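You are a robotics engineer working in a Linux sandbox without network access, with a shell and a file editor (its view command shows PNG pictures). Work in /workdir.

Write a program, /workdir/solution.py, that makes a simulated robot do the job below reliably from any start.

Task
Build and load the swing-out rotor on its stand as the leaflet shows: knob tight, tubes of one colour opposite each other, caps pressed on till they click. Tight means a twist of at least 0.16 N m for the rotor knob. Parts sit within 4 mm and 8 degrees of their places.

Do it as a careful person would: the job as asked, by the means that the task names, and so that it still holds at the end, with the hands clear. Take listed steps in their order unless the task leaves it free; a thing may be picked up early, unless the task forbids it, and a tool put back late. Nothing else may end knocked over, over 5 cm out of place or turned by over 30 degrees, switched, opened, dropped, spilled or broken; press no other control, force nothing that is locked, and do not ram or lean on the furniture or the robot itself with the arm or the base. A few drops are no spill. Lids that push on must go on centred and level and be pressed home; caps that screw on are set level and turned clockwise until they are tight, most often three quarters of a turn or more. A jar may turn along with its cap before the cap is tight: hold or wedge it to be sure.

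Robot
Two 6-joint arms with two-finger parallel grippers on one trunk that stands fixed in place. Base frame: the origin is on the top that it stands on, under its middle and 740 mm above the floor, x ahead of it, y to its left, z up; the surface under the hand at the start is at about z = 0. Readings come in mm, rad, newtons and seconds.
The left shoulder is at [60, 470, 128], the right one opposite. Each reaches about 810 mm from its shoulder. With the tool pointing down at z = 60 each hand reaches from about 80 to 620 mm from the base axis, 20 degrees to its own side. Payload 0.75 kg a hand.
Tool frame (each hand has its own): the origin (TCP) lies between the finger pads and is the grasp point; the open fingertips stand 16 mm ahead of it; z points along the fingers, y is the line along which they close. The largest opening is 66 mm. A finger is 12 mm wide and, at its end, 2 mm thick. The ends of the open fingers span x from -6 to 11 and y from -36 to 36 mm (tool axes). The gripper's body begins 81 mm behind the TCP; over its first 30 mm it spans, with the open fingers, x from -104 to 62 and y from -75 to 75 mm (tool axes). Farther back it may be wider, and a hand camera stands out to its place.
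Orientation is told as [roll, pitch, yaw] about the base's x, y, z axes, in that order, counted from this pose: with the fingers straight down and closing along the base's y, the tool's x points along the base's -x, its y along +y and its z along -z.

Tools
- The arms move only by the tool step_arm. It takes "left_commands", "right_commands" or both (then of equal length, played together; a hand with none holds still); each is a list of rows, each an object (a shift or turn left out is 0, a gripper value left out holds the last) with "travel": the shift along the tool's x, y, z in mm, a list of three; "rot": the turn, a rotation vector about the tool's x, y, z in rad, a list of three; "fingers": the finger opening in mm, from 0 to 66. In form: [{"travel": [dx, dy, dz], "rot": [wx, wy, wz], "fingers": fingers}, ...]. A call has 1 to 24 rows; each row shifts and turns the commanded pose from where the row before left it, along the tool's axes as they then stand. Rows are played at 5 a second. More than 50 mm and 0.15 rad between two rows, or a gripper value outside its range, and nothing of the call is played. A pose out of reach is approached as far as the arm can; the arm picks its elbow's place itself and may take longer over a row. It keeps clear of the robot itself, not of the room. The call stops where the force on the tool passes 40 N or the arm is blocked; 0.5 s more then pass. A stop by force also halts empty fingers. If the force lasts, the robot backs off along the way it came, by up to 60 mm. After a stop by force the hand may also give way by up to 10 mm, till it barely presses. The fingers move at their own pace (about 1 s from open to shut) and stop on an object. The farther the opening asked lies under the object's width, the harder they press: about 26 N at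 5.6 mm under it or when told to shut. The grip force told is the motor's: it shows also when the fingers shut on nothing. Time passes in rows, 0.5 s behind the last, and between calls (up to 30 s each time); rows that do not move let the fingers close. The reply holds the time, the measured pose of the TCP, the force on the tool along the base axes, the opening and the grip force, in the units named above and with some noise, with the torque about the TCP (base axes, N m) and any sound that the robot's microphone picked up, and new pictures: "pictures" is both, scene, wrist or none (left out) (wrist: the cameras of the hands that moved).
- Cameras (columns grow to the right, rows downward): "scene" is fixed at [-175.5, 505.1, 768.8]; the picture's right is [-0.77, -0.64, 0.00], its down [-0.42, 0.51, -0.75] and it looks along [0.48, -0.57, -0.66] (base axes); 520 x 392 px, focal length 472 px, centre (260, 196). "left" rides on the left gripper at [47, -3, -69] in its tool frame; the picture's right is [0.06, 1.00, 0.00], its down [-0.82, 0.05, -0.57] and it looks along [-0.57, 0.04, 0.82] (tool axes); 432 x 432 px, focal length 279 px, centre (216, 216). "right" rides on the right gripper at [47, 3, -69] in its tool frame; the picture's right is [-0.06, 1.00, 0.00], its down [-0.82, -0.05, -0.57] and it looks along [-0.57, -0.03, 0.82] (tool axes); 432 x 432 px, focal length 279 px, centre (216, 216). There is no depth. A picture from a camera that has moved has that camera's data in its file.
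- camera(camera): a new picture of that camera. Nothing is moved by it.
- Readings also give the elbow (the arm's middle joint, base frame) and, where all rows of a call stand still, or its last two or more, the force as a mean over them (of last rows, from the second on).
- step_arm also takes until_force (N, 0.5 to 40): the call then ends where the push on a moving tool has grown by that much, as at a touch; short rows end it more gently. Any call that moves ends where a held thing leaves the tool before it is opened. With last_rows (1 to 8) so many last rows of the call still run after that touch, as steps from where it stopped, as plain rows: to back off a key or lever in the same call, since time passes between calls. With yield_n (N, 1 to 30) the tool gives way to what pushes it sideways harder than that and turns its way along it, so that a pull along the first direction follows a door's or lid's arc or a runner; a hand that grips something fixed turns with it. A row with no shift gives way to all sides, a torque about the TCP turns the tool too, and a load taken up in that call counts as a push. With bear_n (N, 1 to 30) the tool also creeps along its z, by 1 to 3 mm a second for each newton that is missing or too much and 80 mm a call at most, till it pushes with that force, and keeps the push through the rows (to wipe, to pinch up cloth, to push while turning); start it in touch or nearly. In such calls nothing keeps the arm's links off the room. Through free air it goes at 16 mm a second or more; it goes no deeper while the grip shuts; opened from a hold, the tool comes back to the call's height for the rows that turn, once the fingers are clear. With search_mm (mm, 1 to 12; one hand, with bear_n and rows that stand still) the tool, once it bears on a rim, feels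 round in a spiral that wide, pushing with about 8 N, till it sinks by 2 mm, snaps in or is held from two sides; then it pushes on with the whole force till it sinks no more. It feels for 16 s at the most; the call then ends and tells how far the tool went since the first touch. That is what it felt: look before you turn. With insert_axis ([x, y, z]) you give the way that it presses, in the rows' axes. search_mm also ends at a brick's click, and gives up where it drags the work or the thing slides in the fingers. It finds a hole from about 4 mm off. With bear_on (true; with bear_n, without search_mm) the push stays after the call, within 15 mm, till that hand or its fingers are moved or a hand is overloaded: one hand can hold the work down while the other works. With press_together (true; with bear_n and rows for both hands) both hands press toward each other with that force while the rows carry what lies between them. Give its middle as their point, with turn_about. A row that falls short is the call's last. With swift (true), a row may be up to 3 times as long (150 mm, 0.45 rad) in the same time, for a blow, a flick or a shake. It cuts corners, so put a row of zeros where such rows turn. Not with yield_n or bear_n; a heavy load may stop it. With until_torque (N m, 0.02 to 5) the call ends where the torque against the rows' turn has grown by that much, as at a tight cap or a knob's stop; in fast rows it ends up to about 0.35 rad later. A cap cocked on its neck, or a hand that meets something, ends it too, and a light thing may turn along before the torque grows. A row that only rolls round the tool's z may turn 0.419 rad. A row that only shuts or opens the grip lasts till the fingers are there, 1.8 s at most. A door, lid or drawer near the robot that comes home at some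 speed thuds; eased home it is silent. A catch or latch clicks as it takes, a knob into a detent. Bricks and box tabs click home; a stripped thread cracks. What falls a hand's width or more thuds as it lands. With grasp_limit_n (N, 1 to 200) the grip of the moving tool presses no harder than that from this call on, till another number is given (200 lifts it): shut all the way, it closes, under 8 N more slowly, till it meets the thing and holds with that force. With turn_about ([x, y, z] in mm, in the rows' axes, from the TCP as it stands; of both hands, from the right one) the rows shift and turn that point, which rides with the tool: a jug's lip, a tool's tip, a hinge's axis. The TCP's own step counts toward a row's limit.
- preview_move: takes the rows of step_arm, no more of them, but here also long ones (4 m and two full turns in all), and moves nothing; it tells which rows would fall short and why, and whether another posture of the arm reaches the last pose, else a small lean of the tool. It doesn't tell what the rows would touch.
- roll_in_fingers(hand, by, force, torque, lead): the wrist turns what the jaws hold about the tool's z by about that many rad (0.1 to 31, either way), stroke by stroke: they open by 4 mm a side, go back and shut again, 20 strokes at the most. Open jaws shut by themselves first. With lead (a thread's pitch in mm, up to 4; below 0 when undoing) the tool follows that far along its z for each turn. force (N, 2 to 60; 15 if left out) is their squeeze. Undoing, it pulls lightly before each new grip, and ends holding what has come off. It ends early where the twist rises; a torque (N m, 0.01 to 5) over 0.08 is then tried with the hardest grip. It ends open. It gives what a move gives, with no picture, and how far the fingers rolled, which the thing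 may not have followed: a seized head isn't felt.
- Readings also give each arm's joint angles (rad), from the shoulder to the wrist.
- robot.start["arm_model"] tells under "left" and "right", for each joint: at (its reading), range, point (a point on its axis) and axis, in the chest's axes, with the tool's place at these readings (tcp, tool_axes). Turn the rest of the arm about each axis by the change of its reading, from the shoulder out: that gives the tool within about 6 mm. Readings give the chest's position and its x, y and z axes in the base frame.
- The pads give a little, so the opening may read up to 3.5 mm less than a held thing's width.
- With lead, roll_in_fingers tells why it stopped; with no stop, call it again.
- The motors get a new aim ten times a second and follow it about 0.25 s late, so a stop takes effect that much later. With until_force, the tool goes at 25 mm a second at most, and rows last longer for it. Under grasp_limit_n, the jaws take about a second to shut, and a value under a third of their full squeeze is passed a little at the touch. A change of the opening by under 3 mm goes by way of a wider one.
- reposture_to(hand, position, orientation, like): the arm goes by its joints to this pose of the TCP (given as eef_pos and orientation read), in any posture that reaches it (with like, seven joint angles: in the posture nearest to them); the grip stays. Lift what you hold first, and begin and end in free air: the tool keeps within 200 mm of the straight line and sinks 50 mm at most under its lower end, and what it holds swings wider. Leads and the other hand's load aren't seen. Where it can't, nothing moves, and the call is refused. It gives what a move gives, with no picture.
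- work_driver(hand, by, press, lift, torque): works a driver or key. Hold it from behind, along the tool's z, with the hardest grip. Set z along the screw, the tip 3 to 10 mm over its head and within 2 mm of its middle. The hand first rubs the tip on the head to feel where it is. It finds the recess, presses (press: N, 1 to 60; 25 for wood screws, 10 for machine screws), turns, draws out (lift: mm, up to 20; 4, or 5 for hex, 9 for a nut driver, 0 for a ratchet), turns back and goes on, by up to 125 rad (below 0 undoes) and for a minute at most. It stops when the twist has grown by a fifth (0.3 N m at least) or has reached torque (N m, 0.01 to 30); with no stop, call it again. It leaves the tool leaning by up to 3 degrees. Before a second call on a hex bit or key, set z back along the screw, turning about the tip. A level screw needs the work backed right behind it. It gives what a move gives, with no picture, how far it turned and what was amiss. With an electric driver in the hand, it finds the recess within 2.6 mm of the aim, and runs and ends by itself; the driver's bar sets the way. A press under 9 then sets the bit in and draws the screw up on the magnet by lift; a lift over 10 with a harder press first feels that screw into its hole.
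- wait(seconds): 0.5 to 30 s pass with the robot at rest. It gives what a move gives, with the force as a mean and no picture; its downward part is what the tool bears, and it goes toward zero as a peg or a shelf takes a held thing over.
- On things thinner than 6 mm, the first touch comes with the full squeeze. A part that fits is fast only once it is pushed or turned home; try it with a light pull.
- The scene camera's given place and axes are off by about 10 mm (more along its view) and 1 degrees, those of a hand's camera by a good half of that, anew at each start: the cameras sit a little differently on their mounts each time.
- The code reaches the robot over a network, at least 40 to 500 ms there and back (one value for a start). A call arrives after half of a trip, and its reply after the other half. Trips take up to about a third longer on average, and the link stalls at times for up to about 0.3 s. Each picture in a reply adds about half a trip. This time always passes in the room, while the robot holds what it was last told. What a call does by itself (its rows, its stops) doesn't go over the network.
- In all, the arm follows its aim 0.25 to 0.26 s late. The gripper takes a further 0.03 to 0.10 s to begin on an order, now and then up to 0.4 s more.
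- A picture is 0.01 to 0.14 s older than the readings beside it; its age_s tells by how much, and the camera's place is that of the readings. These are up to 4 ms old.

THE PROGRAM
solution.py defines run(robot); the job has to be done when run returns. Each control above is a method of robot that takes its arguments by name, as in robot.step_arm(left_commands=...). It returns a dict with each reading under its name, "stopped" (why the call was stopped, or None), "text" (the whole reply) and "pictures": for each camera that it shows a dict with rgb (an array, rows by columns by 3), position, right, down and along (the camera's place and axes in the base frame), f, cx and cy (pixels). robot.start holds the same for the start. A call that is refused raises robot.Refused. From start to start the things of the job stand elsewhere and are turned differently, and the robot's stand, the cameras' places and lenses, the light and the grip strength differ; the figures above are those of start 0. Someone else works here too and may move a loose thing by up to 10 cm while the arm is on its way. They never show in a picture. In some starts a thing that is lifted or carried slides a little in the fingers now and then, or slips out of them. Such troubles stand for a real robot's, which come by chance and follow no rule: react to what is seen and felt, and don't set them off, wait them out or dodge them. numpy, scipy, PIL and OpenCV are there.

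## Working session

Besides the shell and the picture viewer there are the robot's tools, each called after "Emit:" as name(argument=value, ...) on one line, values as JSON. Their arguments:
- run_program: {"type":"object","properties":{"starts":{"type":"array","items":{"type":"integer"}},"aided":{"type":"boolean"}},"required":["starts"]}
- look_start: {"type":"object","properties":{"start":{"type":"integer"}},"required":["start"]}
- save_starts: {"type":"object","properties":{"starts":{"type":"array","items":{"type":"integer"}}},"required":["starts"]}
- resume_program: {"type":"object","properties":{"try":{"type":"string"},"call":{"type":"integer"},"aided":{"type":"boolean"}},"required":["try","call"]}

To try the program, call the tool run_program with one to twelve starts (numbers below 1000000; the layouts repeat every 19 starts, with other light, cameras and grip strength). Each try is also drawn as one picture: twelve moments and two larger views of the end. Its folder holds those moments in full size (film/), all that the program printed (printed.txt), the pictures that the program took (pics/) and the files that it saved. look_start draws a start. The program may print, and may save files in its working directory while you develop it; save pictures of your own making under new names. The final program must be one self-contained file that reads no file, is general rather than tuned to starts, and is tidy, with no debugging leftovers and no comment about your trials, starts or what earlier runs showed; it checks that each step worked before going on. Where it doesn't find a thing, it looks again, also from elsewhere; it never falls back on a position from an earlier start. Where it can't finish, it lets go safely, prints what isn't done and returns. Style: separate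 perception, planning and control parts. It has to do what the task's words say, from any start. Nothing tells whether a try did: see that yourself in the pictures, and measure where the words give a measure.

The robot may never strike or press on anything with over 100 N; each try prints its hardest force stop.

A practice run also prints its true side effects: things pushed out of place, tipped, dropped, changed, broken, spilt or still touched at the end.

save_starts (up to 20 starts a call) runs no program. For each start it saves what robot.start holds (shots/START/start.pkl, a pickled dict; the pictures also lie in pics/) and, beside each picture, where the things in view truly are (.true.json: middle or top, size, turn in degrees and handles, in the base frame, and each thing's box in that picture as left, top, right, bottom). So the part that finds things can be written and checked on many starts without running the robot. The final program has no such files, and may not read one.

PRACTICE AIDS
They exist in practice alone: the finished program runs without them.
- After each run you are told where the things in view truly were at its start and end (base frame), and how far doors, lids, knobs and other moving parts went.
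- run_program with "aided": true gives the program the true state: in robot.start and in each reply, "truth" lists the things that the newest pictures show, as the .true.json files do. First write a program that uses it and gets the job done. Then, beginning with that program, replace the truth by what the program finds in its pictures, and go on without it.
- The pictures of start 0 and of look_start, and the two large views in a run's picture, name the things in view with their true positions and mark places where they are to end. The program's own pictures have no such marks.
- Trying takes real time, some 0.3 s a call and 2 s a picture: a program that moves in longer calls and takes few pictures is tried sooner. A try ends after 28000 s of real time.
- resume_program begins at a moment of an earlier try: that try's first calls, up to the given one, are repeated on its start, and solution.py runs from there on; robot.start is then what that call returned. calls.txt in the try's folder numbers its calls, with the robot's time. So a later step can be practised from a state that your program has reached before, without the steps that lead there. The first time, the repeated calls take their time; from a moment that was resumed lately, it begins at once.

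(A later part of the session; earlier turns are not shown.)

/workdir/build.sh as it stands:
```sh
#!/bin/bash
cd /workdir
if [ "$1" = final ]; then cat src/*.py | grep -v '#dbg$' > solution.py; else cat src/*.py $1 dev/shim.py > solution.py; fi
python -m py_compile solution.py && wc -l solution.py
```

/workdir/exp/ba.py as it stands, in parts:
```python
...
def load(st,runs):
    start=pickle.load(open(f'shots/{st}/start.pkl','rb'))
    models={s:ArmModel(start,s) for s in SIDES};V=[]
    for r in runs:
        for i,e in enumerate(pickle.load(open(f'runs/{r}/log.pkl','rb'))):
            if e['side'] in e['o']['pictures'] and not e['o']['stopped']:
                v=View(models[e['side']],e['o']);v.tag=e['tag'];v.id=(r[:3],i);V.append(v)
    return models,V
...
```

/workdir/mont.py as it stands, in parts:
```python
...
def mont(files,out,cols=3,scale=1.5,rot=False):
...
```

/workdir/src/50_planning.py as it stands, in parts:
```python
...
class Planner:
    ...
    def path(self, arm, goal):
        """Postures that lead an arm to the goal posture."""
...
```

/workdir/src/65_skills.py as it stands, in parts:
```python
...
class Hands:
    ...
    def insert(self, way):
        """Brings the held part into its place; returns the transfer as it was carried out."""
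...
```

View /workdir/v/m.jpg

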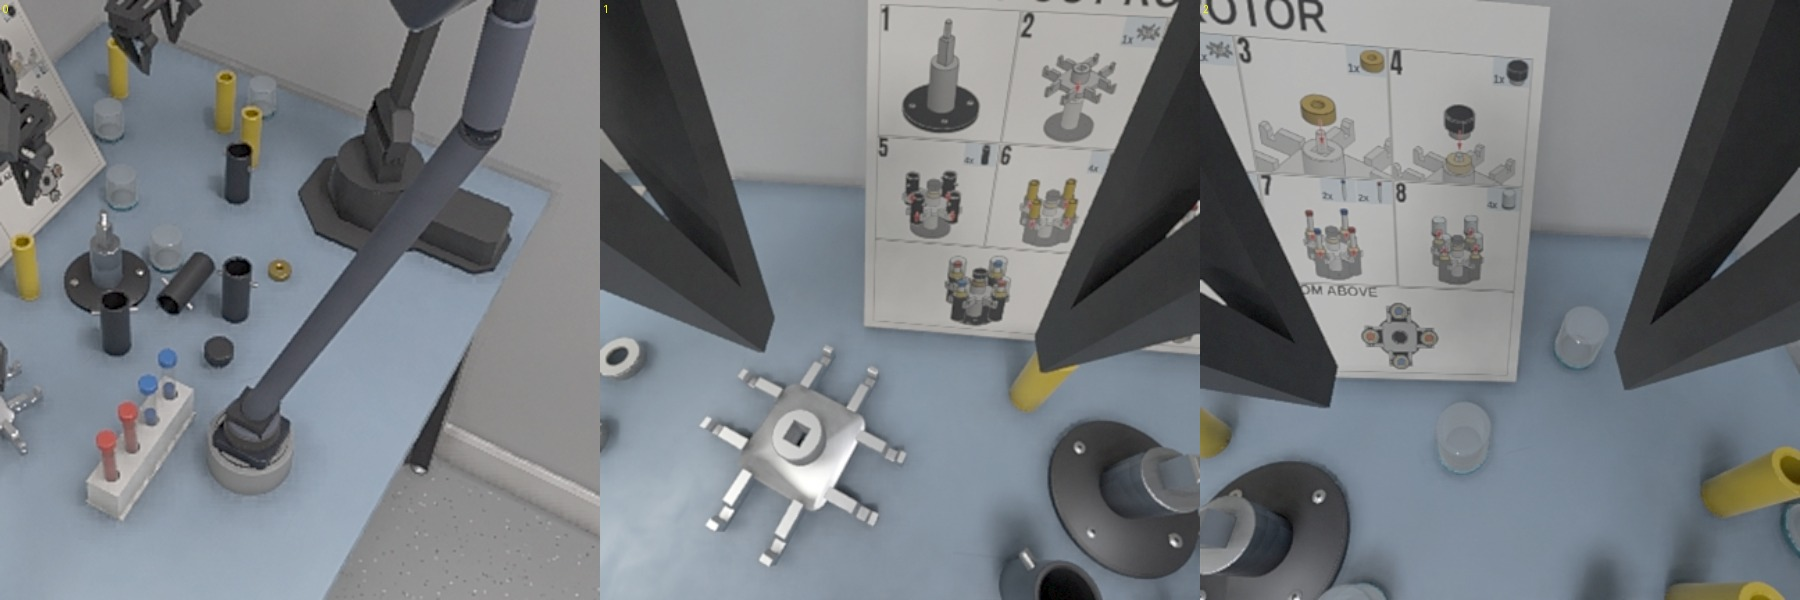

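```bash
cd /workdir && ./build.sh final && awk 'length>120' solution.py | wc -l; grep -n "note(\|snap(\|dbg\|LOG\|FLIPS\|open(" solution.py; python -m pyflakes solution.py 2>&1 | head; diff bak/final_024.py solution.py; cp -r src bak/src_028; cp solution.py bak/final_028.py
```

```text
2809 solution.py
0
python3.13: No module named pyflakes
389,390c389,391
< KNOB = Shape("knob", 1, 19, 28, [Drum(18.7, 12.5, 27.5), Drum(13, 0, 12.5)], [ring(18.6, 27.5), ring(18.7, 12.5)],
<              "black", ring(11, 20, 6)[:, :3], slopes=(0, 24.5 * DEG), waist=0.71)
---
> KNOB = Shape("knob", 1, 19, 28, [Drum(18.9, 11.3, 27.2), Drum(13.2, 0.1, 11.3)],
>              [ring(18.6, 27.2), ring(18.9, 11.3), ring(13.2, 0.1, 20), ring(5.9, 0.3, 8)],
>              "black", ring(11, 20, 6)[:, :3], slopes=(0, 26.5 * DEG), waist=0.69)
1274,1277c1275,1277
< def peaks(shape, poses, scores, most):
<     """The best scoring poses that lie apart from each other."""
<     middles, scores = apply(poses, [[0, 0, shape.height / 2]])[:, 0], scores.copy()
<     found = []
---
> def peaks(points, scores, most, apart):
>     """Which points score best, of those that lie this far apart."""
>     scores, found = scores.copy(), []
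1280c1280
<         scores[norm(middles - middles[found[-1]]) < 1.5 * shape.radius] = 0
---
>         scores[norm(points - points[found[-1]]) < apart] = 0
1310c1310
<                for index in peaks(shape, poses, 2 * scores, 6)]
---
>                for index in peaks(middles, 2 * scores, 6, 1.5 * shape.radius)]
1321c1321,1327
<     sightings = [confirm(shape, poses[index], views, known, level) for index in peaks(shape, poses, scores, most)]
---
>     middles, apart = apply(poses, [[0, 0, shape.height / 2]])[:, 0], 1.5 * shape.radius
>     sightings = []
>     for index in peaks(middles, scores, most, apart):
>         nearby = scores * (norm(middles - middles[index]) < apart)
>         guesses = poses[peaks(poses[:, :3, 2], nearby, 5 if shape is KNOB else 1, 0.4)]
>         sightings.append(max((confirm(shape, guess, views, known, level) for guess in guesses),
>                              key=lambda sighting: sighting.support))
1408,1410c1414,1416
<     def rotor_skew(self):
<         """How far the rotor stands turned from the middle of its play on the stand."""
<         return wrap(bearing(self.mounted(ROTOR)[0].pose[:, 0]) - bearing(self.stand.pose[:, 0]), STAND.period)
---
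>     def skew(self, cap):
>         """How far a mounted cap stands turned about the stand from the middle of the play that it has."""
>         return wrap(bearing(cap.foot - self.stand.foot) - bearing(self.stand.pose[:, 0]), STAND.period)
1612,1614c1618,1620
<     def askew(self, views):
<         """The mounted parts that these views show out of their places."""
<         parts = []
---
>     def inspect(self, views):
>         """Measures the mounted parts anew; returns those that the views show out of their places."""
>         askew = []
1618,1620c1624,1628
<             if fit.support < 0.35 or not sits_right(fit.pose, self.place_of(part)):
<                 parts.append(part)
<         return parts
---
>             if fit.support < FAINT or not sits_right(fit.pose, self.place_of(part)):
>                 askew.append(part)
>             elif part.shape is CAP:
>                 part.pose = levelled(fit.pose, CAP.height / 2)
>         return askew
1645c1653
<     KNOB: Handling(37.5, (19,), (15,), 8, 28, 0, release=3),
---
>     KNOB: Handling(37.5, (18.5,), (15,), 8.5, 28, 0, release=3.5),
1900a1909,1915
>     def landings(self, arm):
>         """Places just over the table where the held part can be let go as it hangs in the fingers."""
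>         part, balls = arm.load, arm.balls
>         lowest = min(*apply(part.pose, part.shape.skin)[:, 2], *balls.centres[:, 2] - balls.radii - 3)
>         hanging = shift(*-part.middle[:2], -lowest) @ part.pose
>         return [Place(part.shape, None, spot @ hanging) for spot in self.free_spots(part, part.size, 16)]
> 
2477c2492,2493
<         arm.load, arm.hold = part, inverse(arm.tool) @ part.pose
---
>         centred = shift(y=-(inverse(arm.tool) @ tool)[1, 3])  # the closing fingers take the part to their middle
>         arm.load, arm.hold = part, centred @ inverse(arm.tool) @ part.pose
2610,2613c2626,2629
<     def centre_rotor(self, arm):
<         """Eases the rotor, by the gripped cap, into the middle of its play."""
<         stand, skew = self.scene.stand.pose, self.scene.rotor_skew()
<         if abs(skew) > 0.7 * DEG:
---
>     def centre_bucket(self, arm):
>         """Eases a bucket and the rotor, by the gripped cap, into the middle of their play."""
>         stand, skew = self.scene.stand.pose, self.scene.skew(arm.load)
>         if abs(skew) > DEG:
2624c2640
<                 self.centre_rotor(arm)
---
>                 self.centre_bucket(arm)
2662c2678
<         for place in [way.place] + self.planner.resting_places(way.part):
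---
>         for place in [way.place, *self.planner.resting_places(way.part), *self.planner.landings(way.arm)]:
2688c2704
<     MOST_SKEW = 1.1 * DEG
---
>     MOST_SKEW = 1.6 * DEG
2733,2736c2749,2750
<         self.askew = scene.askew(self.hands.look_at_assembly())
<         if abs(scene.rotor_skew()) > self.MOST_SKEW:
<             return cheapest(map(self.second_grip, scene.mounted(CAP)[:2]))
<         return None
---
>         self.askew = scene.inspect(self.hands.look_at_assembly())
>         return first_of(self.second_grip(cap) for cap in scene.mounted(CAP) if abs(scene.skew(cap)) > self.MOST_SKEW)
```

Emit:
run_program(starts=[121,122,123,124,125,126,127,128,129,130])

```text
start 121: the program ran to its end; ended at 2338 s after 1135 calls; force stops 0; side effects: none; picture: runs/028_start121/film.png
truly, at the start (base frame, mm): rotor middle [431.0, 236.0, 19.0], turned 95.0 degrees; brass collar middle [334.0, -6.0, 6.0], turned 40.0 degrees; rotor bucket middle [142.0, -167.0, 45.0], turned -123.0 degrees; tube adapter middle [224.0, -232.0, 50.0], turned 33.0 degrees; red sample tube middle [208.0, 242.0, 65.0], turned -60.0 degrees; rotor bucket middle [217.0, 42.0, 45.0], turned -34.0 degrees; tube adapter middle [395.0, -244.0, 50.0], turned -138.0 degrees; blue sample tube middle [250.0, 169.0, 65.0], turned -60.0 degrees; rotor bucket middle [271.0, -99.0, 45.0], turned -74.0 degrees; tube adapter middle [350.0, -164.0, 50.0], turned -28.0 degrees; red sample tube middle [229.0, 206.0, 65.0], turned -60.0 degrees; rotor bucket middle [232.0, -169.0, 45.0], turned 97.0 degrees; tube adapter middle [318.0, -321.0, 50.0], turned 163.0 degrees; blue sample tube middle [271.0, 133.0, 65.0], turned -60.0 degrees; rotor knob middle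 [407.0, 25.0, 14.0], turned 123.0 degrees; bucket cap middle [291.0, -463.0, 28.0], turned 21.0 degrees
truly, at the end (base frame, mm): rotor middle [347.0, -90.0, 95.0], turned -180.0 degrees; brass collar middle [346.0, -90.0, 120.0], turned -111.0 degrees; rotor bucket middle [419.0, -89.0, 65.0], turned -178.0 degrees; tube adapter middle [346.0, -18.0, 74.0], turned -70.0 degrees; red sample tube middle [347.0, -19.0, 90.0], turned -152.0 degrees; rotor bucket middle [275.0, -89.0, 65.0], turned 0.0 degrees; tube adapter middle [275.0, -90.0, 74.0], turned -109.0 degrees; blue sample tube middle [275.0, -89.0, 90.0], turned -149.0 degrees; rotor bucket middle [346.0, -162.0, 65.0], turned -90.0 degrees; tube adapter middle [345.0, -163.0, 74.0], turned -153.0 degrees; red sample tube middle [345.0, -163.0, 90.0], turned -60.0 degrees; rotor bucket middle [347.0, -18.0, 65.0], turned -90.0 degrees; tube adapter middle [418.0, -90.0, 74.0], turned 66.0 degrees; blue sample tube middle [418.0, -91.0, 90.0], turned -44.0 degrees; rotor knob middle [347.0, -90.0, 140.0], turned -177.0 degrees; bucket cap middle [346.0, -162.0, 130.0], turned 170.0 degrees
Trouble: the collar slipped out of the fingers
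Trouble: the knob is not where it was
Trouble: the red tube does not go into its place
The rotor is built and loaded.

start 122: the program ran to its end; ended at 1421 s after 763 calls; force stops 0; side effects: none; picture: runs/028_start122/film.png
truly, at the start (base frame, mm): rotor middle [289.0, 91.0, 19.0], turned 84.0 degrees; brass collar middle [226.0, -40.0, 6.0], turned -3.0 degrees; rotor bucket middle [374.0, -89.0, 45.0], turned -108.0 degrees; tube adapter middle [242.0, -288.0, 50.0], turned 25.0 degrees; red sample tube middle [48.0, 194.0, 65.0], turned -55.0 degrees; rotor bucket middle [115.0, -24.0, 45.0], turned 96.0 degrees; tube adapter middle [236.0, -409.0, 50.0], turned -151.0 degrees; blue sample tube middle [96.0, 125.0, 65.0], turned -55.0 degrees; rotor bucket middle [120.0, -267.0, 45.0], turned -129.0 degrees; tube adapter middle [218.0, -201.0, 50.0], turned 13.0 degrees; red sample tube middle [72.0, 160.0, 65.0], turned -55.0 degrees; rotor bucket middle [329.0, -299.0, 45.0], turned 31.0 degrees; tube adapter middle [230.0, -487.0, 50.0], turned -125.0 degrees; blue sample tube middle [120.0, 91.0, 65.0], turned -55.0 degrees; bucket cap middle [478.0, -347.0, 28.0], turned 156.0 degrees; bucket cap middle [340.0, -379.0, 28.0], turned 76.0 degrees
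truly, at the end (base frame, mm): rotor middle [297.0, -90.0, 95.0], turned 180.0 degrees; brass collar middle [297.0, -90.0, 120.0], turned 170.0 degrees; rotor bucket middle [297.0, -161.0, 65.0], turned 89.0 degrees; tube adapter middle [368.0, -90.0, 74.0], turned 177.0 degrees; red sample tube middle [297.0, -18.0, 90.0], turned 99.0 degrees; rotor bucket middle [225.0, -90.0, 65.0], turned 0.0 degrees; tube adapter middle [296.0, -17.0, 74.0], turned 76.0 degrees; blue sample tube middle [369.0, -90.0, 90.0], turned -131.0 degrees; rotor bucket middle [296.0, -18.0, 65.0], turned -90.0 degrees; tube adapter middle [297.0, -161.0, 74.0], turned -1.0 degrees; red sample tube middle [296.0, -161.0, 90.0], turned -129.0 degrees; rotor bucket middle [368.0, -90.0, 65.0], turned -1.0 degrees; tube adapter middle [225.0, -91.0, 74.0], turned 42.0 degrees; blue sample tube middle [225.0, -91.0, 90.0], turned -128.0 degrees; rotor knob middle [297.0, -90.0, 140.0], turned -138.0 degrees; bucket cap middle [296.0, -18.0, 130.0], turned 68.0 degrees
Trouble: the rotor is not where it was
The rotor is built and loaded.

start 123: the program ran to its end; ended at 1368 s after 672 calls; force stops 0; side effects: none; picture: runs/028_start123/film.png
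truly, at the start (base frame, mm): rotor middle [372.0, 141.0, 19.0], turned -5.0 degrees; brass collar middle [246.0, -101.0, 6.0], turned -109.0 degrees; rotor bucket middle [544.0, -528.0, 45.0], turned -70.0 degrees; tube adapter middle [267.0, -515.0, 50.0], turned -10.0 degrees; red sample tube middle [191.0, 116.0, 65.0], turned -114.0 degrees; rotor bucket middle [339.0, -28.0, 45.0], turned 31.0 degrees; tube adapter middle [68.0, -291.0, 50.0], turned -19.0 degrees; blue sample tube middle [157.0, 39.0, 65.0], turned -114.0 degrees; rotor bucket middle [335.0, -198.0, 45.0], turned 22.0 degrees; tube adapter middle [175.0, -354.0, 14.0], turned 104.0 degrees; red sample tube middle [174.0, 78.0, 65.0], turned -114.0 degrees; rotor bucket middle [371.0, -367.0, 45.0], turned -96.0 degrees; tube adapter middle [182.0, -413.0, 50.0], turned -144.0 degrees; blue sample tube middle [140.0, 1.0, 65.0], turned -114.0 degrees; rotor knob middle [454.0, -67.0, 14.0], turned -106.0 degrees; bucket cap middle [416.0, -536.0, 28.0], turned 56.0 degrees
truly, at the end (base frame, mm): rotor middle [397.0, -140.0, 95.0], turned -89.0 degrees; brass collar middle [397.0, -140.0, 120.0], turned -33.0 degrees; rotor bucket middle [396.0, -67.0, 65.0], turned -89.0 degrees; tube adapter middle [326.0, -143.0, 74.0], turned 168.0 degrees; red sample tube middle [396.0, -69.0, 90.0], turned -134.0 degrees; rotor bucket middle [397.0, -212.0, 65.0], turned 92.0 degrees; tube adapter middle [396.0, -68.0, 74.0], turned -167.0 degrees; blue sample tube middle [326.0, -143.0, 90.0], turned -145.0 degrees; rotor bucket middle [326.0, -142.0, 65.0], turned 0.0 degrees; tube adapter middle [470.0, -138.0, 74.0], turned 123.0 degrees; red sample tube middle [396.0, -213.0, 90.0], turned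 -148.0 degrees; rotor bucket middle [470.0, -139.0, 65.0], turned 1.0 degrees; tube adapter middle [397.0, -212.0, 74.0], turned 143.0 degrees; blue sample tube middle [469.0, -138.0, 90.0], turned -158.0 degrees; rotor knob middle [397.0, -140.0, 140.0], turned -9.0 degrees; bucket cap middle [326.0, -142.0, 130.0], turned -169.0 degrees
The rotor is built and loaded.

start 124: the program ran to its end; ended at 1263 s after 645 calls; force stops 0; side effects: none; picture: runs/028_start124/film.png
truly, at the start (base frame, mm): rotor middle [414.0, 173.0, 19.0], turned -88.0 degrees; brass collar middle [308.0, -6.0, 6.0], turned 4.0 degrees; rotor bucket middle [406.0, -6.0, 45.0], turned -35.0 degrees; tube adapter middle [222.0, -97.0, 50.0], turned 141.0 degrees; red sample tube middle [282.0, 202.0, 65.0], turned -119.0 degrees; rotor bucket middle [448.0, -346.0, 45.0], turned -117.0 degrees; tube adapter middle [231.0, -238.0, 50.0], turned 0.0 degrees; blue sample tube middle [241.0, 129.0, 65.0], turned -119.0 degrees; rotor bucket middle [379.0, -195.0, 45.0], turned -147.0 degrees; tube adapter middle [279.0, -375.0, 50.0], turned -8.0 degrees; red sample tube middle [262.0, 166.0, 65.0], turned -119.0 degrees; rotor bucket middle [441.0, -438.0, 45.0], turned 63.0 degrees; tube adapter middle [292.0, -282.0, 50.0], turned 168.0 degrees; blue sample tube middle [220.0, 93.0, 65.0], turned -119.0 degrees; rotor knob middle [474.0, -254.0, 14.0], turned 166.0 degrees; bucket cap middle [147.0, -281.0, 28.0], turned -73.0 degrees
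truly, at the end (base frame, mm): rotor middle [397.0, -90.0, 95.0], turned -1.0 degrees; brass collar middle [397.0, -90.0, 120.0], turned 112.0 degrees; rotor bucket middle [397.0, -162.0, 65.0], turned 89.0 degrees; tube adapter middle [470.0, -90.0, 74.0], turned -170.0 degrees; red sample tube middle [400.0, -16.0, 90.0], turned 135.0 degrees; rotor bucket middle [399.0, -18.0, 65.0], turned -89.0 degrees; tube adapter middle [397.0, -161.0, 74.0], turned -136.0 degrees; blue sample tube middle [471.0, -91.0, 90.0], turned -134.0 degrees; rotor bucket middle [469.0, -90.0, 65.0], turned 180.0 degrees; tube adapter middle [399.0, -17.0, 74.0], turned -54.0 degrees; red sample tube middle [397.0, -161.0, 90.0], turned 166.0 degrees; rotor bucket middle [325.0, -89.0, 65.0], turned 180.0 degrees; tube adapter middle [325.0, -89.0, 74.0], turned -54.0 degrees; blue sample tube middle [325.0, -89.0, 90.0], turned -130.0 degrees; rotor knob middle [397.0, -90.0, 140.0], turned -69.0 degrees; bucket cap middle [399.0, -18.0, 130.0], turned 25.0 degrees
The rotor is built and loaded.

start 125: the program ran to its end; ended at 1876 s after 901 calls; force stops 2, the hardest at 40 N; side effects: none; picture: runs/028_start125/film.png
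truly, at the start (base frame, mm): rotor middle [410.0, 159.0, 19.0], turned -173.0 degrees; brass collar middle [262.0, -56.0, 6.0], turned -100.0 degrees; rotor bucket middle [169.0, -46.0, 45.0], turned 101.0 degrees; tube adapter middle [628.0, -386.0, 50.0], turned -107.0 degrees; red sample tube middle [263.0, 162.0, 65.0], turned -90.0 degrees; rotor bucket middle [329.0, -323.0, 45.0], turned -54.0 degrees; tube adapter middle [405.0, -349.0, 50.0], turned -19.0 degrees; blue sample tube middle [263.0, 78.0, 65.0], turned -90.0 degrees; rotor bucket middle [433.0, -30.0, 45.0], turned -154.0 degrees; tube adapter middle [389.0, -449.0, 50.0], turned 75.0 degrees; red sample tube middle [263.0, 120.0, 65.0], turned -90.0 degrees; rotor bucket middle [428.0, -210.0, 45.0], turned -136.0 degrees; tube adapter middle [209.0, -439.0, 50.0], turned 108.0 degrees; blue sample tube middle [263.0, 36.0, 65.0], turned -90.0 degrees; rotor knob middle [165.0, 61.0, 14.0], turned -60.0 degrees; bucket cap middle [299.0, -244.0, 28.0], turned -9.0 degrees
truly, at the end (base frame, mm): rotor middle [397.0, -140.0, 95.0], turned -90.0 degrees; brass collar middle [397.0, -140.0, 120.0], turned -58.0 degrees; rotor bucket middle [398.0, -212.0, 65.0], turned 89.0 degrees; tube adapter middle [398.0, -69.0, 74.0], turned -166.0 degrees; red sample tube middle [397.0, -212.0, 90.0], turned 180.0 degrees; rotor bucket middle [469.0, -141.0, 65.0], turned -1.0 degrees; tube adapter middle [325.0, -141.0, 74.0], turned 166.0 degrees; blue sample tube middle [467.0, -141.0, 90.0], turned -119.0 degrees; rotor bucket middle [398.0, -68.0, 65.0], turned 89.0 degrees; tube adapter middle [397.0, -212.0, 74.0], turned -90.0 degrees; red sample tube middle [398.0, -69.0, 90.0], turned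 -103.0 degrees; rotor bucket middle [325.0, -141.0, 65.0], turned -179.0 degrees; tube adapter middle [468.0, -141.0, 74.0], turned 2.0 degrees; blue sample tube middle [326.0, -141.0, 90.0], turned -102.0 degrees; rotor knob middle [397.0, -140.0, 140.0], turned -26.0 degrees; bucket cap middle [325.0, -141.0, 130.0], turned 85.0 degrees
Trouble: the left arm was stopped: stopped in row 5 (left hand): the force on the tool passed its limit at 40 N (the readings are from after the stop); the commanded pose is now the measured one
Trouble: the adapter did not stay where it was put
The rotor is built and loaded.

start 126: the program ran to its end; ended at 1323 s after 699 calls; force stops 0; side effects: none; picture: runs/028_start126/film.png
truly, at the start (base frame, mm): rotor middle [414.0, 132.0, 19.0], turned -92.0 degrees; brass collar middle [137.0, 214.0, 6.0], turned 61.0 degrees; rotor bucket middle [374.0, -27.0, 45.0], turned 120.0 degrees; tube adapter middle [183.0, -57.0, 50.0], turned 108.0 degrees; red sample tube middle [265.0, 177.0, 65.0], turned -84.0 degrees; rotor bucket middle [394.0, -322.0, 45.0], turned 0.0 degrees; tube adapter middle [295.0, -241.0, 50.0], turned -154.0 degrees; blue sample tube middle [274.0, 93.0, 65.0], turned -84.0 degrees; rotor bucket middle [229.0, -455.0, 45.0], turned 168.0 degrees; tube adapter middle [181.0, -540.0, 50.0], turned -21.0 degrees; red sample tube middle [269.0, 135.0, 65.0], turned -84.0 degrees; rotor bucket middle [141.0, -255.0, 45.0], turned 30.0 degrees; tube adapter middle [212.0, -341.0, 50.0], turned -151.0 degrees; blue sample tube middle [279.0, 51.0, 65.0], turned -84.0 degrees; rotor knob middle [288.0, -126.0, 14.0], turned -14.0 degrees; bucket cap middle [356.0, -438.0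, 28.0], turned -91.0 degrees
truly, at the end (base frame, mm): rotor middle [397.0, -140.0, 95.0], turned 0.0 degrees; brass collar middle [397.0, -140.0, 120.0], turned 66.0 degrees; rotor bucket middle [325.0, -141.0, 65.0], turned 1.0 degrees; tube adapter middle [470.0, -142.0, 74.0], turned 31.0 degrees; red sample tube middle [399.0, -68.0, 90.0], turned -144.0 degrees; rotor bucket middle [399.0, -68.0, 65.0], turned -92.0 degrees; tube adapter middle [396.0, -213.0, 74.0], turned -30.0 degrees; blue sample tube middle [469.0, -141.0, 90.0], turned -113.0 degrees; rotor bucket middle [470.0, -142.0, 65.0], turned 180.0 degrees; tube adapter middle [399.0, -69.0, 74.0], turned -171.0 degrees; red sample tube middle [397.0, -214.0, 90.0], turned -114.0 degrees; rotor bucket middle [396.0, -212.0, 65.0], turned -90.0 degrees; tube adapter middle [325.0, -141.0, 74.0], turned -32.0 degrees; blue sample tube middle [324.0, -141.0, 90.0], turned -101.0 degrees; rotor knob middle [397.0, -140.0, 140.0], turned -13.0 degrees; bucket cap middle [325.0, -141.0, 130.0], turned 89.0 degrees
The rotor is built and loaded.

start 127: the program ran to its end; ended at 1648 s after 751 calls; force stops 0; side effects: none; picture: runs/028_start127/film.png
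truly, at the start (base frame, mm): rotor middle [424.0, 33.0, 19.0], turned -92.0 degrees; brass collar middle [386.0, -263.0, 6.0], turned -43.0 degrees; rotor bucket middle [472.0, -231.0, 45.0], turned 93.0 degrees; tube adapter middle [265.0, -298.0, 50.0], turned 29.0 degrees; red sample tube middle [235.0, 109.0, 65.0], turned -80.0 degrees; rotor bucket middle [118.0, -138.0, 45.0], turned 173.0 degrees; tube adapter middle [343.0, -468.0, 50.0], turned -14.0 degrees; blue sample tube middle [250.0, 26.0, 65.0], turned -80.0 degrees; rotor bucket middle [224.0, -481.0, 45.0], turned -124.0 degrees; tube adapter middle [564.0, -546.0, 50.0], turned 114.0 degrees; red sample tube middle [243.0, 68.0, 65.0], turned -80.0 degrees; rotor bucket middle [324.0, -355.0, 45.0], turned -92.0 degrees; tube adapter middle [461.0, -318.0, 50.0], turned 62.0 degrees; blue sample tube middle [257.0, -15.0, 65.0], turned -80.0 degrees; rotor knob middle [288.0, -197.0, 14.0], turned -139.0 degrees; bucket cap middle [345.0, -576.0, 28.0], turned 42.0 degrees
truly, at the end (base frame, mm): rotor middle [397.0, -190.0, 95.0], turned -90.0 degrees; brass collar middle [397.0, -190.0, 120.0], turned -44.0 degrees; rotor bucket middle [396.0, -262.0, 65.0], turned 91.0 degrees; tube adapter middle [325.0, -191.0, 74.0], turned 140.0 degrees; red sample tube middle [397.0, -119.0, 90.0], turned -80.0 degrees; rotor bucket middle [468.0, -188.0, 65.0], turned 0.0 degrees; tube adapter middle [397.0, -262.0, 74.0], turned -103.0 degrees; blue sample tube middle [468.0, -188.0, 90.0], turned -127.0 degrees; rotor bucket middle [325.0, -190.0, 65.0], turned 1.0 degrees; tube adapter middle [398.0, -119.0, 74.0], turned -81.0 degrees; red sample tube middle [397.0, -262.0, 90.0], turned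 -96.0 degrees; rotor bucket middle [397.0, -118.0, 65.0], turned -90.0 degrees; tube adapter middle [468.0, -188.0, 74.0], turned 92.0 degrees; blue sample tube middle [324.0, -191.0, 90.0], turned 14.0 degrees; rotor knob middle [397.0, -190.0, 140.0], turned 157.0 degrees; bucket cap middle [397.0, -118.0, 130.0], turned -34.0 degrees
Trouble: the fingers did not get round the red tube
The rotor is built and loaded.

start 128: the program ran to its end; ended at 1628 s after 737 calls; force stops 0; side effects: none; picture: runs/028_start128/film.png
truly, at the start (base frame, mm): rotor middle [353.0, 148.0, 19.0], turned -85.0 degrees; brass collar middle [290.0, -2.0, 6.0], turned -98.0 degrees; rotor bucket middle [104.0, -96.0, 45.0], turned 143.0 degrees; tube adapter middle [264.0, -77.0, 50.0], turned 7.0 degrees; red sample tube middle [114.0, 176.0, 65.0], turned -57.0 degrees; rotor bucket middle [223.0, -435.0, 45.0], turned 14.0 degrees; tube adapter middle [356.0, -412.0, 50.0], turned -148.0 degrees; blue sample tube middle [160.0, 106.0, 65.0], turned -57.0 degrees; rotor bucket middle [53.0, -290.0, 45.0], turned -51.0 degrees; tube adapter middle [414.0, -131.0, 50.0], turned -37.0 degrees; red sample tube middle [137.0, 141.0, 65.0], turned -57.0 degrees; rotor bucket middle [419.0, -353.0, 45.0], turned -175.0 degrees; tube adapter middle [411.0, -56.0, 50.0], turned 111.0 degrees; blue sample tube middle [183.0, 70.0, 65.0], turned -57.0 degrees; rotor knob middle [273.0, -188.0, 14.0], turned 122.0 degrees; bucket cap middle [353.0, -175.0, 28.0], turned -7.0 degrees
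truly, at the end (base frame, mm): rotor middle [347.0, -90.0, 95.0], turned -179.0 degrees; brass collar middle [347.0, -90.0, 120.0], turned -156.0 degrees; rotor bucket middle [346.0, -17.0, 65.0], turned -89.0 degrees; tube adapter middle [419.0, -88.0, 74.0], turned -176.0 degrees; red sample tube middle [345.0, -15.0, 90.0], turned 1.0 degrees; rotor bucket middle [348.0, -162.0, 65.0], turned -90.0 degrees; tube adapter middle [275.0, -90.0, 74.0], turned 17.0 degrees; blue sample tube middle [419.0, -87.0, 90.0], turned -104.0 degrees; rotor bucket middle [419.0, -88.0, 65.0], turned 180.0 degrees; tube adapter middle [348.0, -162.0, 74.0], turned -23.0 degrees; red sample tube middle [347.0, -161.0, 90.0], turned -102.0 degrees; rotor bucket middle [275.0, -90.0, 65.0], turned 2.0 degrees; tube adapter middle [346.0, -16.0, 74.0], turned -25.0 degrees; blue sample tube middle [274.0, -90.0, 90.0], turned -73.0 degrees; rotor knob middle [347.0, -90.0, 140.0], turned -21.0 degrees; bucket cap middle [348.0, -162.0, 130.0], turned 7.0 degrees
The rotor is built and loaded.

start 129: the program ran to its end; ended at 1332 s after 679 calls; force stops 0; side effects: none; picture: runs/028_start129/film.png
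truly, at the start (base frame, mm): rotor middle [395.0, 153.0, 19.0], turned 3.0 degrees; brass collar middle [165.0, -53.0, 6.0], turned 89.0 degrees; rotor bucket middle [158.0, -159.0, 45.0], turned -147.0 degrees; tube adapter middle [210.0, -268.0, 50.0], turned -31.0 degrees; red sample tube middle [248.0, 174.0, 65.0], turned -87.0 degrees; rotor bucket middle [374.0, -12.0, 45.0], turned -68.0 degrees; tube adapter middle [204.0, -511.0, 50.0], turned -64.0 degrees; blue sample tube middle [252.0, 90.0, 65.0], turned -87.0 degrees; rotor bucket middle [324.0, -117.0, 45.0], turned -157.0 degrees; tube adapter middle [471.0, -306.0, 50.0], turned -119.0 degrees; red sample tube middle [250.0, 132.0, 65.0], turned -87.0 degrees; rotor bucket middle [300.0, -194.0, 45.0], turned -72.0 degrees; tube adapter middle [342.0, -427.0, 50.0], turned -77.0 degrees; blue sample tube middle [254.0, 48.0, 65.0], turned -87.0 degrees; rotor knob middle [287.0, -280.0, 14.0], turned 113.0 degrees; bucket cap middle [253.0, -422.0, 28.0], turned -32.0 degrees
truly, at the end (base frame, mm): rotor middle [397.0, -140.0, 95.0], turned 90.0 degrees; brass collar middle [397.0, -140.0, 120.0], turned 74.0 degrees; rotor bucket middle [396.0, -68.0, 65.0], turned 92.0 degrees; tube adapter middle [325.0, -142.0, 74.0], turned 79.0 degrees; red sample tube middle [397.0, -67.0, 90.0], turned -130.0 degrees; rotor bucket middle [469.0, -139.0, 65.0], turned -1.0 degrees; tube adapter middle [397.0, -68.0, 74.0], turned -110.0 degrees; blue sample tube middle [470.0, -139.0, 90.0], turned -114.0 degrees; rotor bucket middle [325.0, -141.0, 65.0], turned 2.0 degrees; tube adapter middle [469.0, -139.0, 74.0], turned -131.0 degrees; red sample tube middle [400.0, -213.0, 90.0], turned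 -118.0 degrees; rotor bucket middle [398.0, -212.0, 65.0], turned 91.0 degrees; tube adapter middle [399.0, -212.0, 74.0], turned -168.0 degrees; blue sample tube middle [325.0, -142.0, 90.0], turned -80.0 degrees; rotor knob middle [397.0, -140.0, 140.0], turned 158.0 degrees; bucket cap middle [469.0, -139.0, 130.0], turned -133.0 degrees
The rotor is built and loaded.

start 130: the program ran to its end; ended at 1608 s after 768 calls; force stops 0; side effects: none; picture: runs/028_start130/film.png
truly, at the start (base frame, mm): rotor middle [471.0, 183.0, 19.0], turned 100.0 degrees; brass collar middle [282.0, -229.0, 6.0], turned 127.0 degrees; rotor bucket middle [86.0, -142.0, 45.0], turned 84.0 degrees; tube adapter middle [319.0, -159.0, 50.0], turned 79.0 degrees; red sample tube middle [245.0, 215.0, 65.0], turned -58.0 degrees; rotor bucket middle [217.0, -245.0, 45.0], turned 177.0 degrees; tube adapter middle [254.0, -556.0, 50.0], turned -98.0 degrees; blue sample tube middle [290.0, 144.0, 65.0], turned -58.0 degrees; rotor bucket middle [479.0, 27.0, 45.0], turned 158.0 degrees; tube adapter middle [469.0, -98.0, 50.0], turned -156.0 degrees; red sample tube middle [267.0, 179.0, 65.0], turned -58.0 degrees; rotor bucket middle [265.0, -328.0, 45.0], turned -141.0 degrees; tube adapter middle [543.0, -461.0, 50.0], turned 27.0 degrees; blue sample tube middle [312.0, 108.0, 65.0], turned -58.0 degrees; rotor knob middle [399.0, -42.0, 14.0], turned -34.0 degrees; bucket cap middle [452.0, -547.0, 28.0], turned -135.0 degrees
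truly, at the end (base frame, mm): rotor middle [397.0, -140.0, 95.0], turned 89.0 degrees; brass collar middle [397.0, -140.0, 120.0], turned 81.0 degrees; rotor bucket middle [397.0, -212.0, 65.0], turned -89.0 degrees; tube adapter middle [470.0, -142.0, 74.0], turned -127.0 degrees; red sample tube middle [399.0, -67.0, 90.0], turned -149.0 degrees; rotor bucket middle [325.0, -138.0, 65.0], turned -179.0 degrees; tube adapter middle [397.0, -212.0, 74.0], turned 129.0 degrees; blue sample tube middle [325.0, -139.0, 90.0], turned -130.0 degrees; rotor bucket middle [398.0, -68.0, 65.0], turned 90.0 degrees; tube adapter middle [325.0, -138.0, 74.0], turned 138.0 degrees; red sample tube middle [397.0, -213.0, 90.0], turned -162.0 degrees; rotor bucket middle [470.0, -141.0, 65.0], turned -1.0 degrees; tube adapter middle [399.0, -68.0, 74.0], turned 90.0 degrees; blue sample tube middle [470.0, -143.0, 90.0], turned -90.0 degrees; rotor knob middle [397.0, -140.0, 140.0], turned 56.0 degrees; bucket cap middle [397.0, -212.0, 130.0], turned 81.0 degrees
The rotor is built and loaded.
```

```bash
cd /workdir; cat runs/028_start125/printed.txt; grep -v "step_arm$" runs/028_start125/calls.txt | tr '\n' ';'; echo; ls runs/028_start125/pics/*.png | xargs -n1 basename | sed 's/.png//; s/_left/L/; s/_right/R/' | sort -n | tr '\n' ' ' | cut -c1-1800
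```

```text
Trouble: the left arm was stopped: stopped in row 5 (left hand): the force on the tool passed its limit at 40 N (the readings are from after the stop); the commanded pose is now the measured one
Trouble: the adapter did not stay where it was put
The rotor is built and loaded.
1 0.9 s reposture_to;3 3.8 s reposture_to;153 329.2 s reposture_to;158 339.2 s reposture_to;318 692.5 s reposture_to;503 1076.8 s reposture_to;837 1735.7 s reposture_to;
000L 000R 000_scene 009L 012L 014L 017L 020L 022L 025L 027L 030L 032L 035L 037L 040L 043L 045L 049R 052R 055R 057R 060R 062R 065R 067R 070R 072R 075R 078R 080R 083R 085R 087R 090R 093R 095R 099R 104L 105R 113L 114R 121L 122R 126L 127R 135L 136R 143L 144R 147L 148R 158L 159R 169L 170R 180L 181R 196L 199L 201L 203L 205L 207L 210L 212L 214L 216L 218L 220L 223L 225L 227L 230R 232R 235R 237R 239R 241R 243R 245R 248R 250R 252R 254R 256R 258R 261R 263R 265R 267R 269R 273R 278L 279R 286L 287R 293L 294R 299L 300R 303L 304R 312L 313R 318L 319R 360L 361R 365L 366R 375L 376R 380L 381R 387L 388R 392L 393R 397L 398R 406L 407R 414L 415R 419L 420R 423L 424R 431L 433R 442L 443R 447L 448R 451L 452R 460L 461R 467L 468R 472L 473R 476L 477R 485L 486R 492L 493R 497L 498R 502L 503R 513L 514R 520L 521R 534L 535R 540L 541R 546L 547R 553L 554R 562L 565L 567L 569L 571L 573L 575L 577L 579L 581L 583L 585L 587L 589L 591L 595R 597R 599R 601R 603R 605R 607R 609R 611R 613R 615R 617R 619R 621R 623R 625R 628R 630R 632R 635R 639L 640R 647L 648R 654L 655R 663L 664R 669L 670R 677L 678R 684L 685R 689L 690R 694L 695R 703L 704R 710L 711R 715L 716R 720L 721R 730L 731R 737L 738R 742L 743R 746L 747R 755L 756R 762L 763R 767L 768R 772L 773R 780L 781R 787L 788R 792L 793R 796L 797R 804L 805R 811L 812R 817L 818R 821L 822R 829L 830R 836L 837R 841L 842R 845L 846R 853L 854R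 859L 860R 867L 868R 871L 872R 880L 881R 886L 887R 894L 895R 901L 902R 911L 912R 917L 918R 925L 926R 930L 931R 940L 941R 946L 947R 953L 954R 956L 959R 961R 963L 
```

View /workdir/runs/028_start125/film.png

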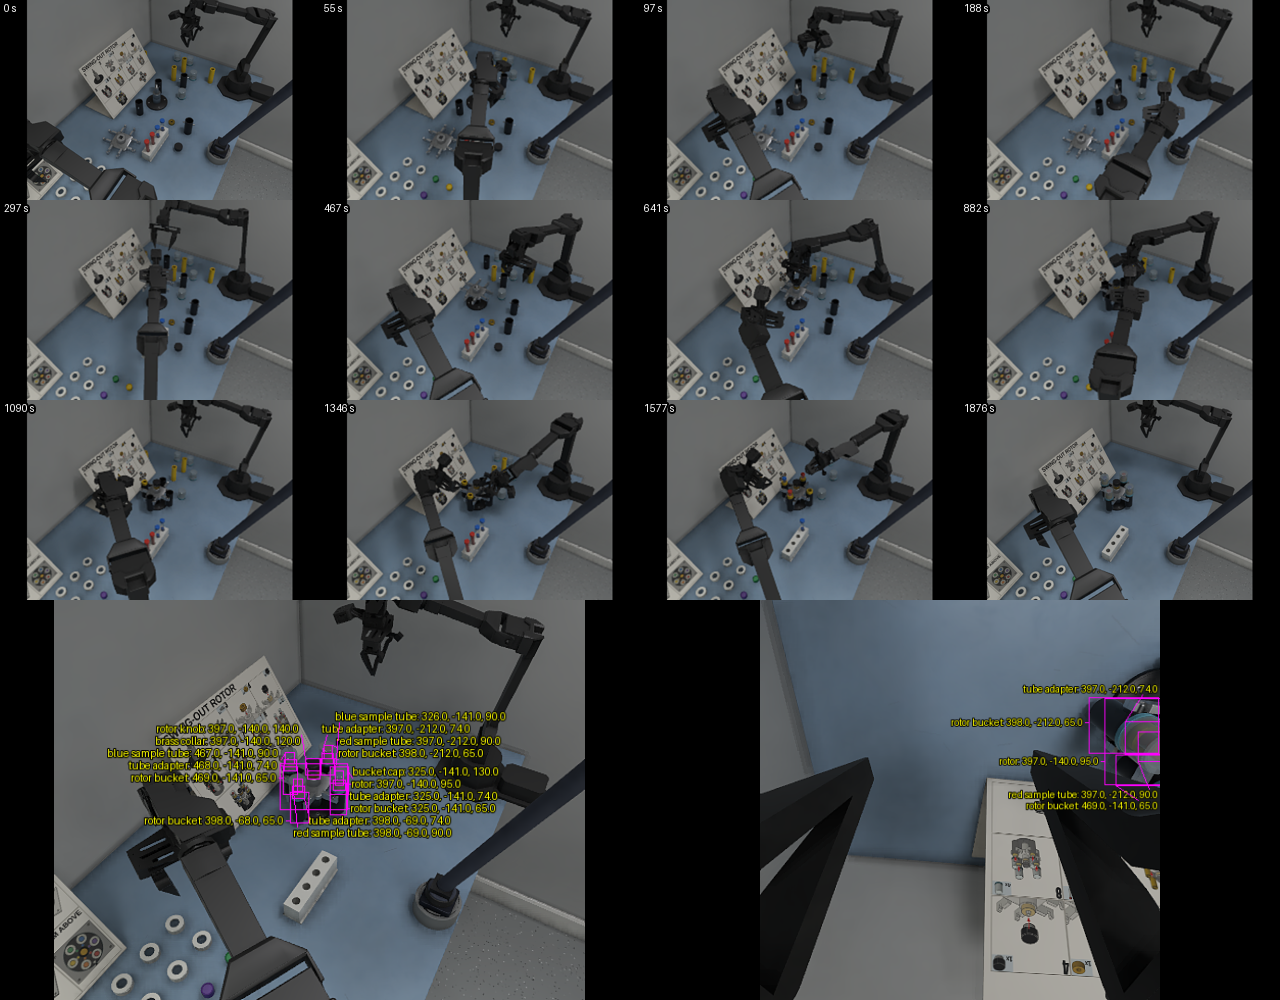

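```bash
cd /workdir && cat > dev/pics.py <<'E'
import sys,glob,cv2,os,json,numpy as np
sys.path.insert(0,'/workdir/dev');from mont import mont
run=sys.argv[1];ims=[];size=int(os.environ.get('S',370))
for a in sys.argv[2:]:
    for f in glob.glob(f'/workdir/runs/{run}/pics/{int(a):03}_*.png'):
        im=cv2.resize(cv2.imread(f)[::-1,::-1,::-1],(size,size),interpolation=cv2.INTER_AREA);im=(255*(im/255.)**.7).astype(np.uint8)
        c=json.load(open(f[:-3]+'json'));cv2.putText(im,os.path.basename(f)[:5]+str([round(x) for x in c['position']]),(2,size-5),0,.5,(255,255,0),1,cv2.LINE_AA);ims.append(im)
mont(ims,'/workdir/v/m.jpg',int(os.environ.get('C',4)),1)
E
python dev/pics.py 028_start125 147 148 158 159 169 170 180 181; sed -n 125,175p runs/028_start125/calls.txt | tr '\n' ';' | sed 's/ s step_arm//g'
```

```text
125 273.4;126 275.2;127 281.7;128 287.1;129 288.1;130 289.1;131 292.1;132 293.9;133 296.0;134 297.4;135 299.3;136 300.9;137 303.0;138 304.0;139 305.0;140 306.0;141 308.9;142 310.9;143 312.8;144 314.2;145 316.3;146 318.1;147 320.4;148 321.5;149 322.5;150 323.6;151 326.8;152 328.2;153 329.2 s reposture_to;154 333.6;155 334.9;156 336.9;157 338.2;158 339.2 s reposture_to;159 342.6;160 346.5;161 347.5;162 348.5;163 350.1;164 351.0;165 353.9;166 354.9;167 358.2;168 359.2;169 361.0;170 362.0;171 365.0;172 366.0;173 368.9;174 369.8;175 374.6;
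```

View /workdir/v/m.jpg

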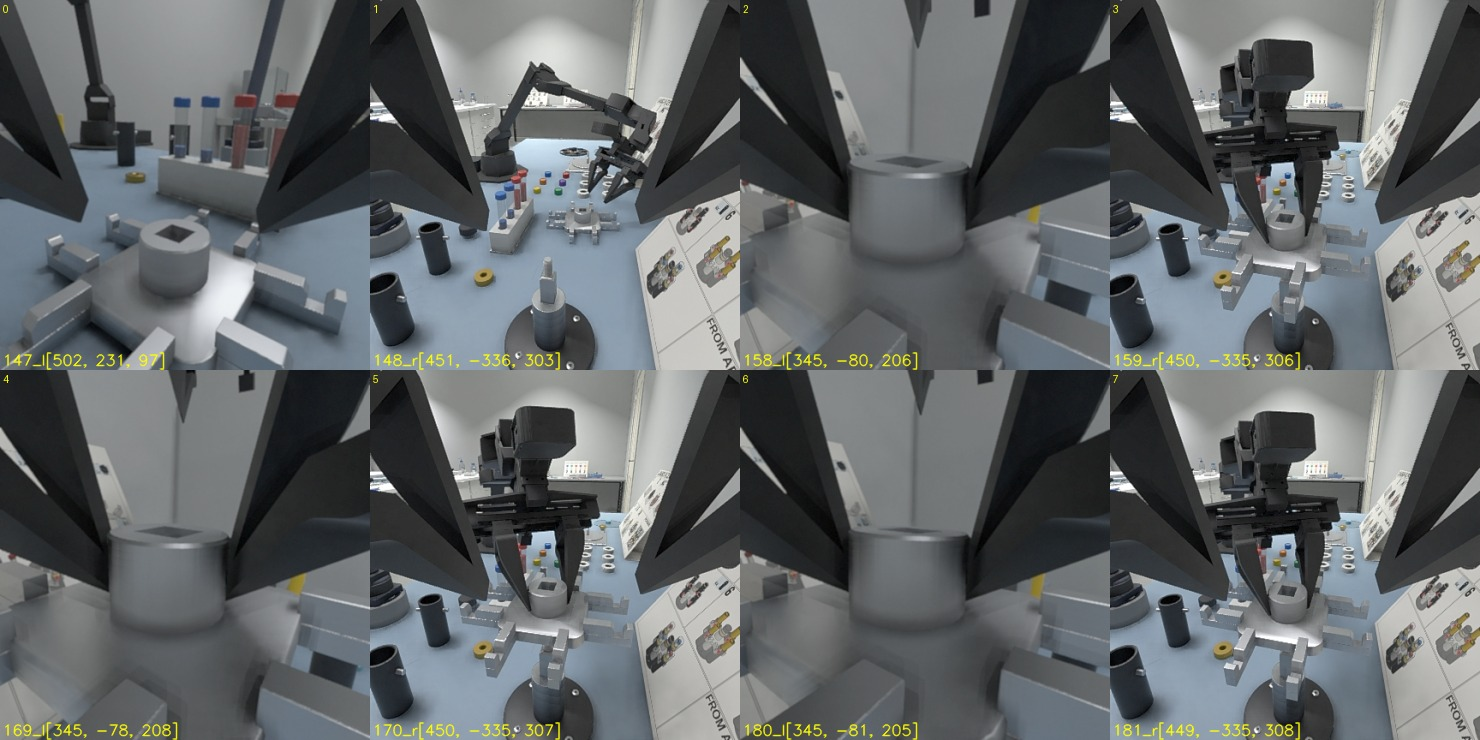

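Emit:
save_starts(starts=[121,125,127])

```text
shots/121: start.pkl, pics/000_scene.true.json, pics/000_right.true.json, pics/000_left.true.json
shots/125: start.pkl, pics/000_scene.true.json, pics/000_right.true.json, pics/000_left.true.json
shots/127: start.pkl, pics/000_scene.true.json, pics/000_right.true.json, pics/000_left.true.json
```

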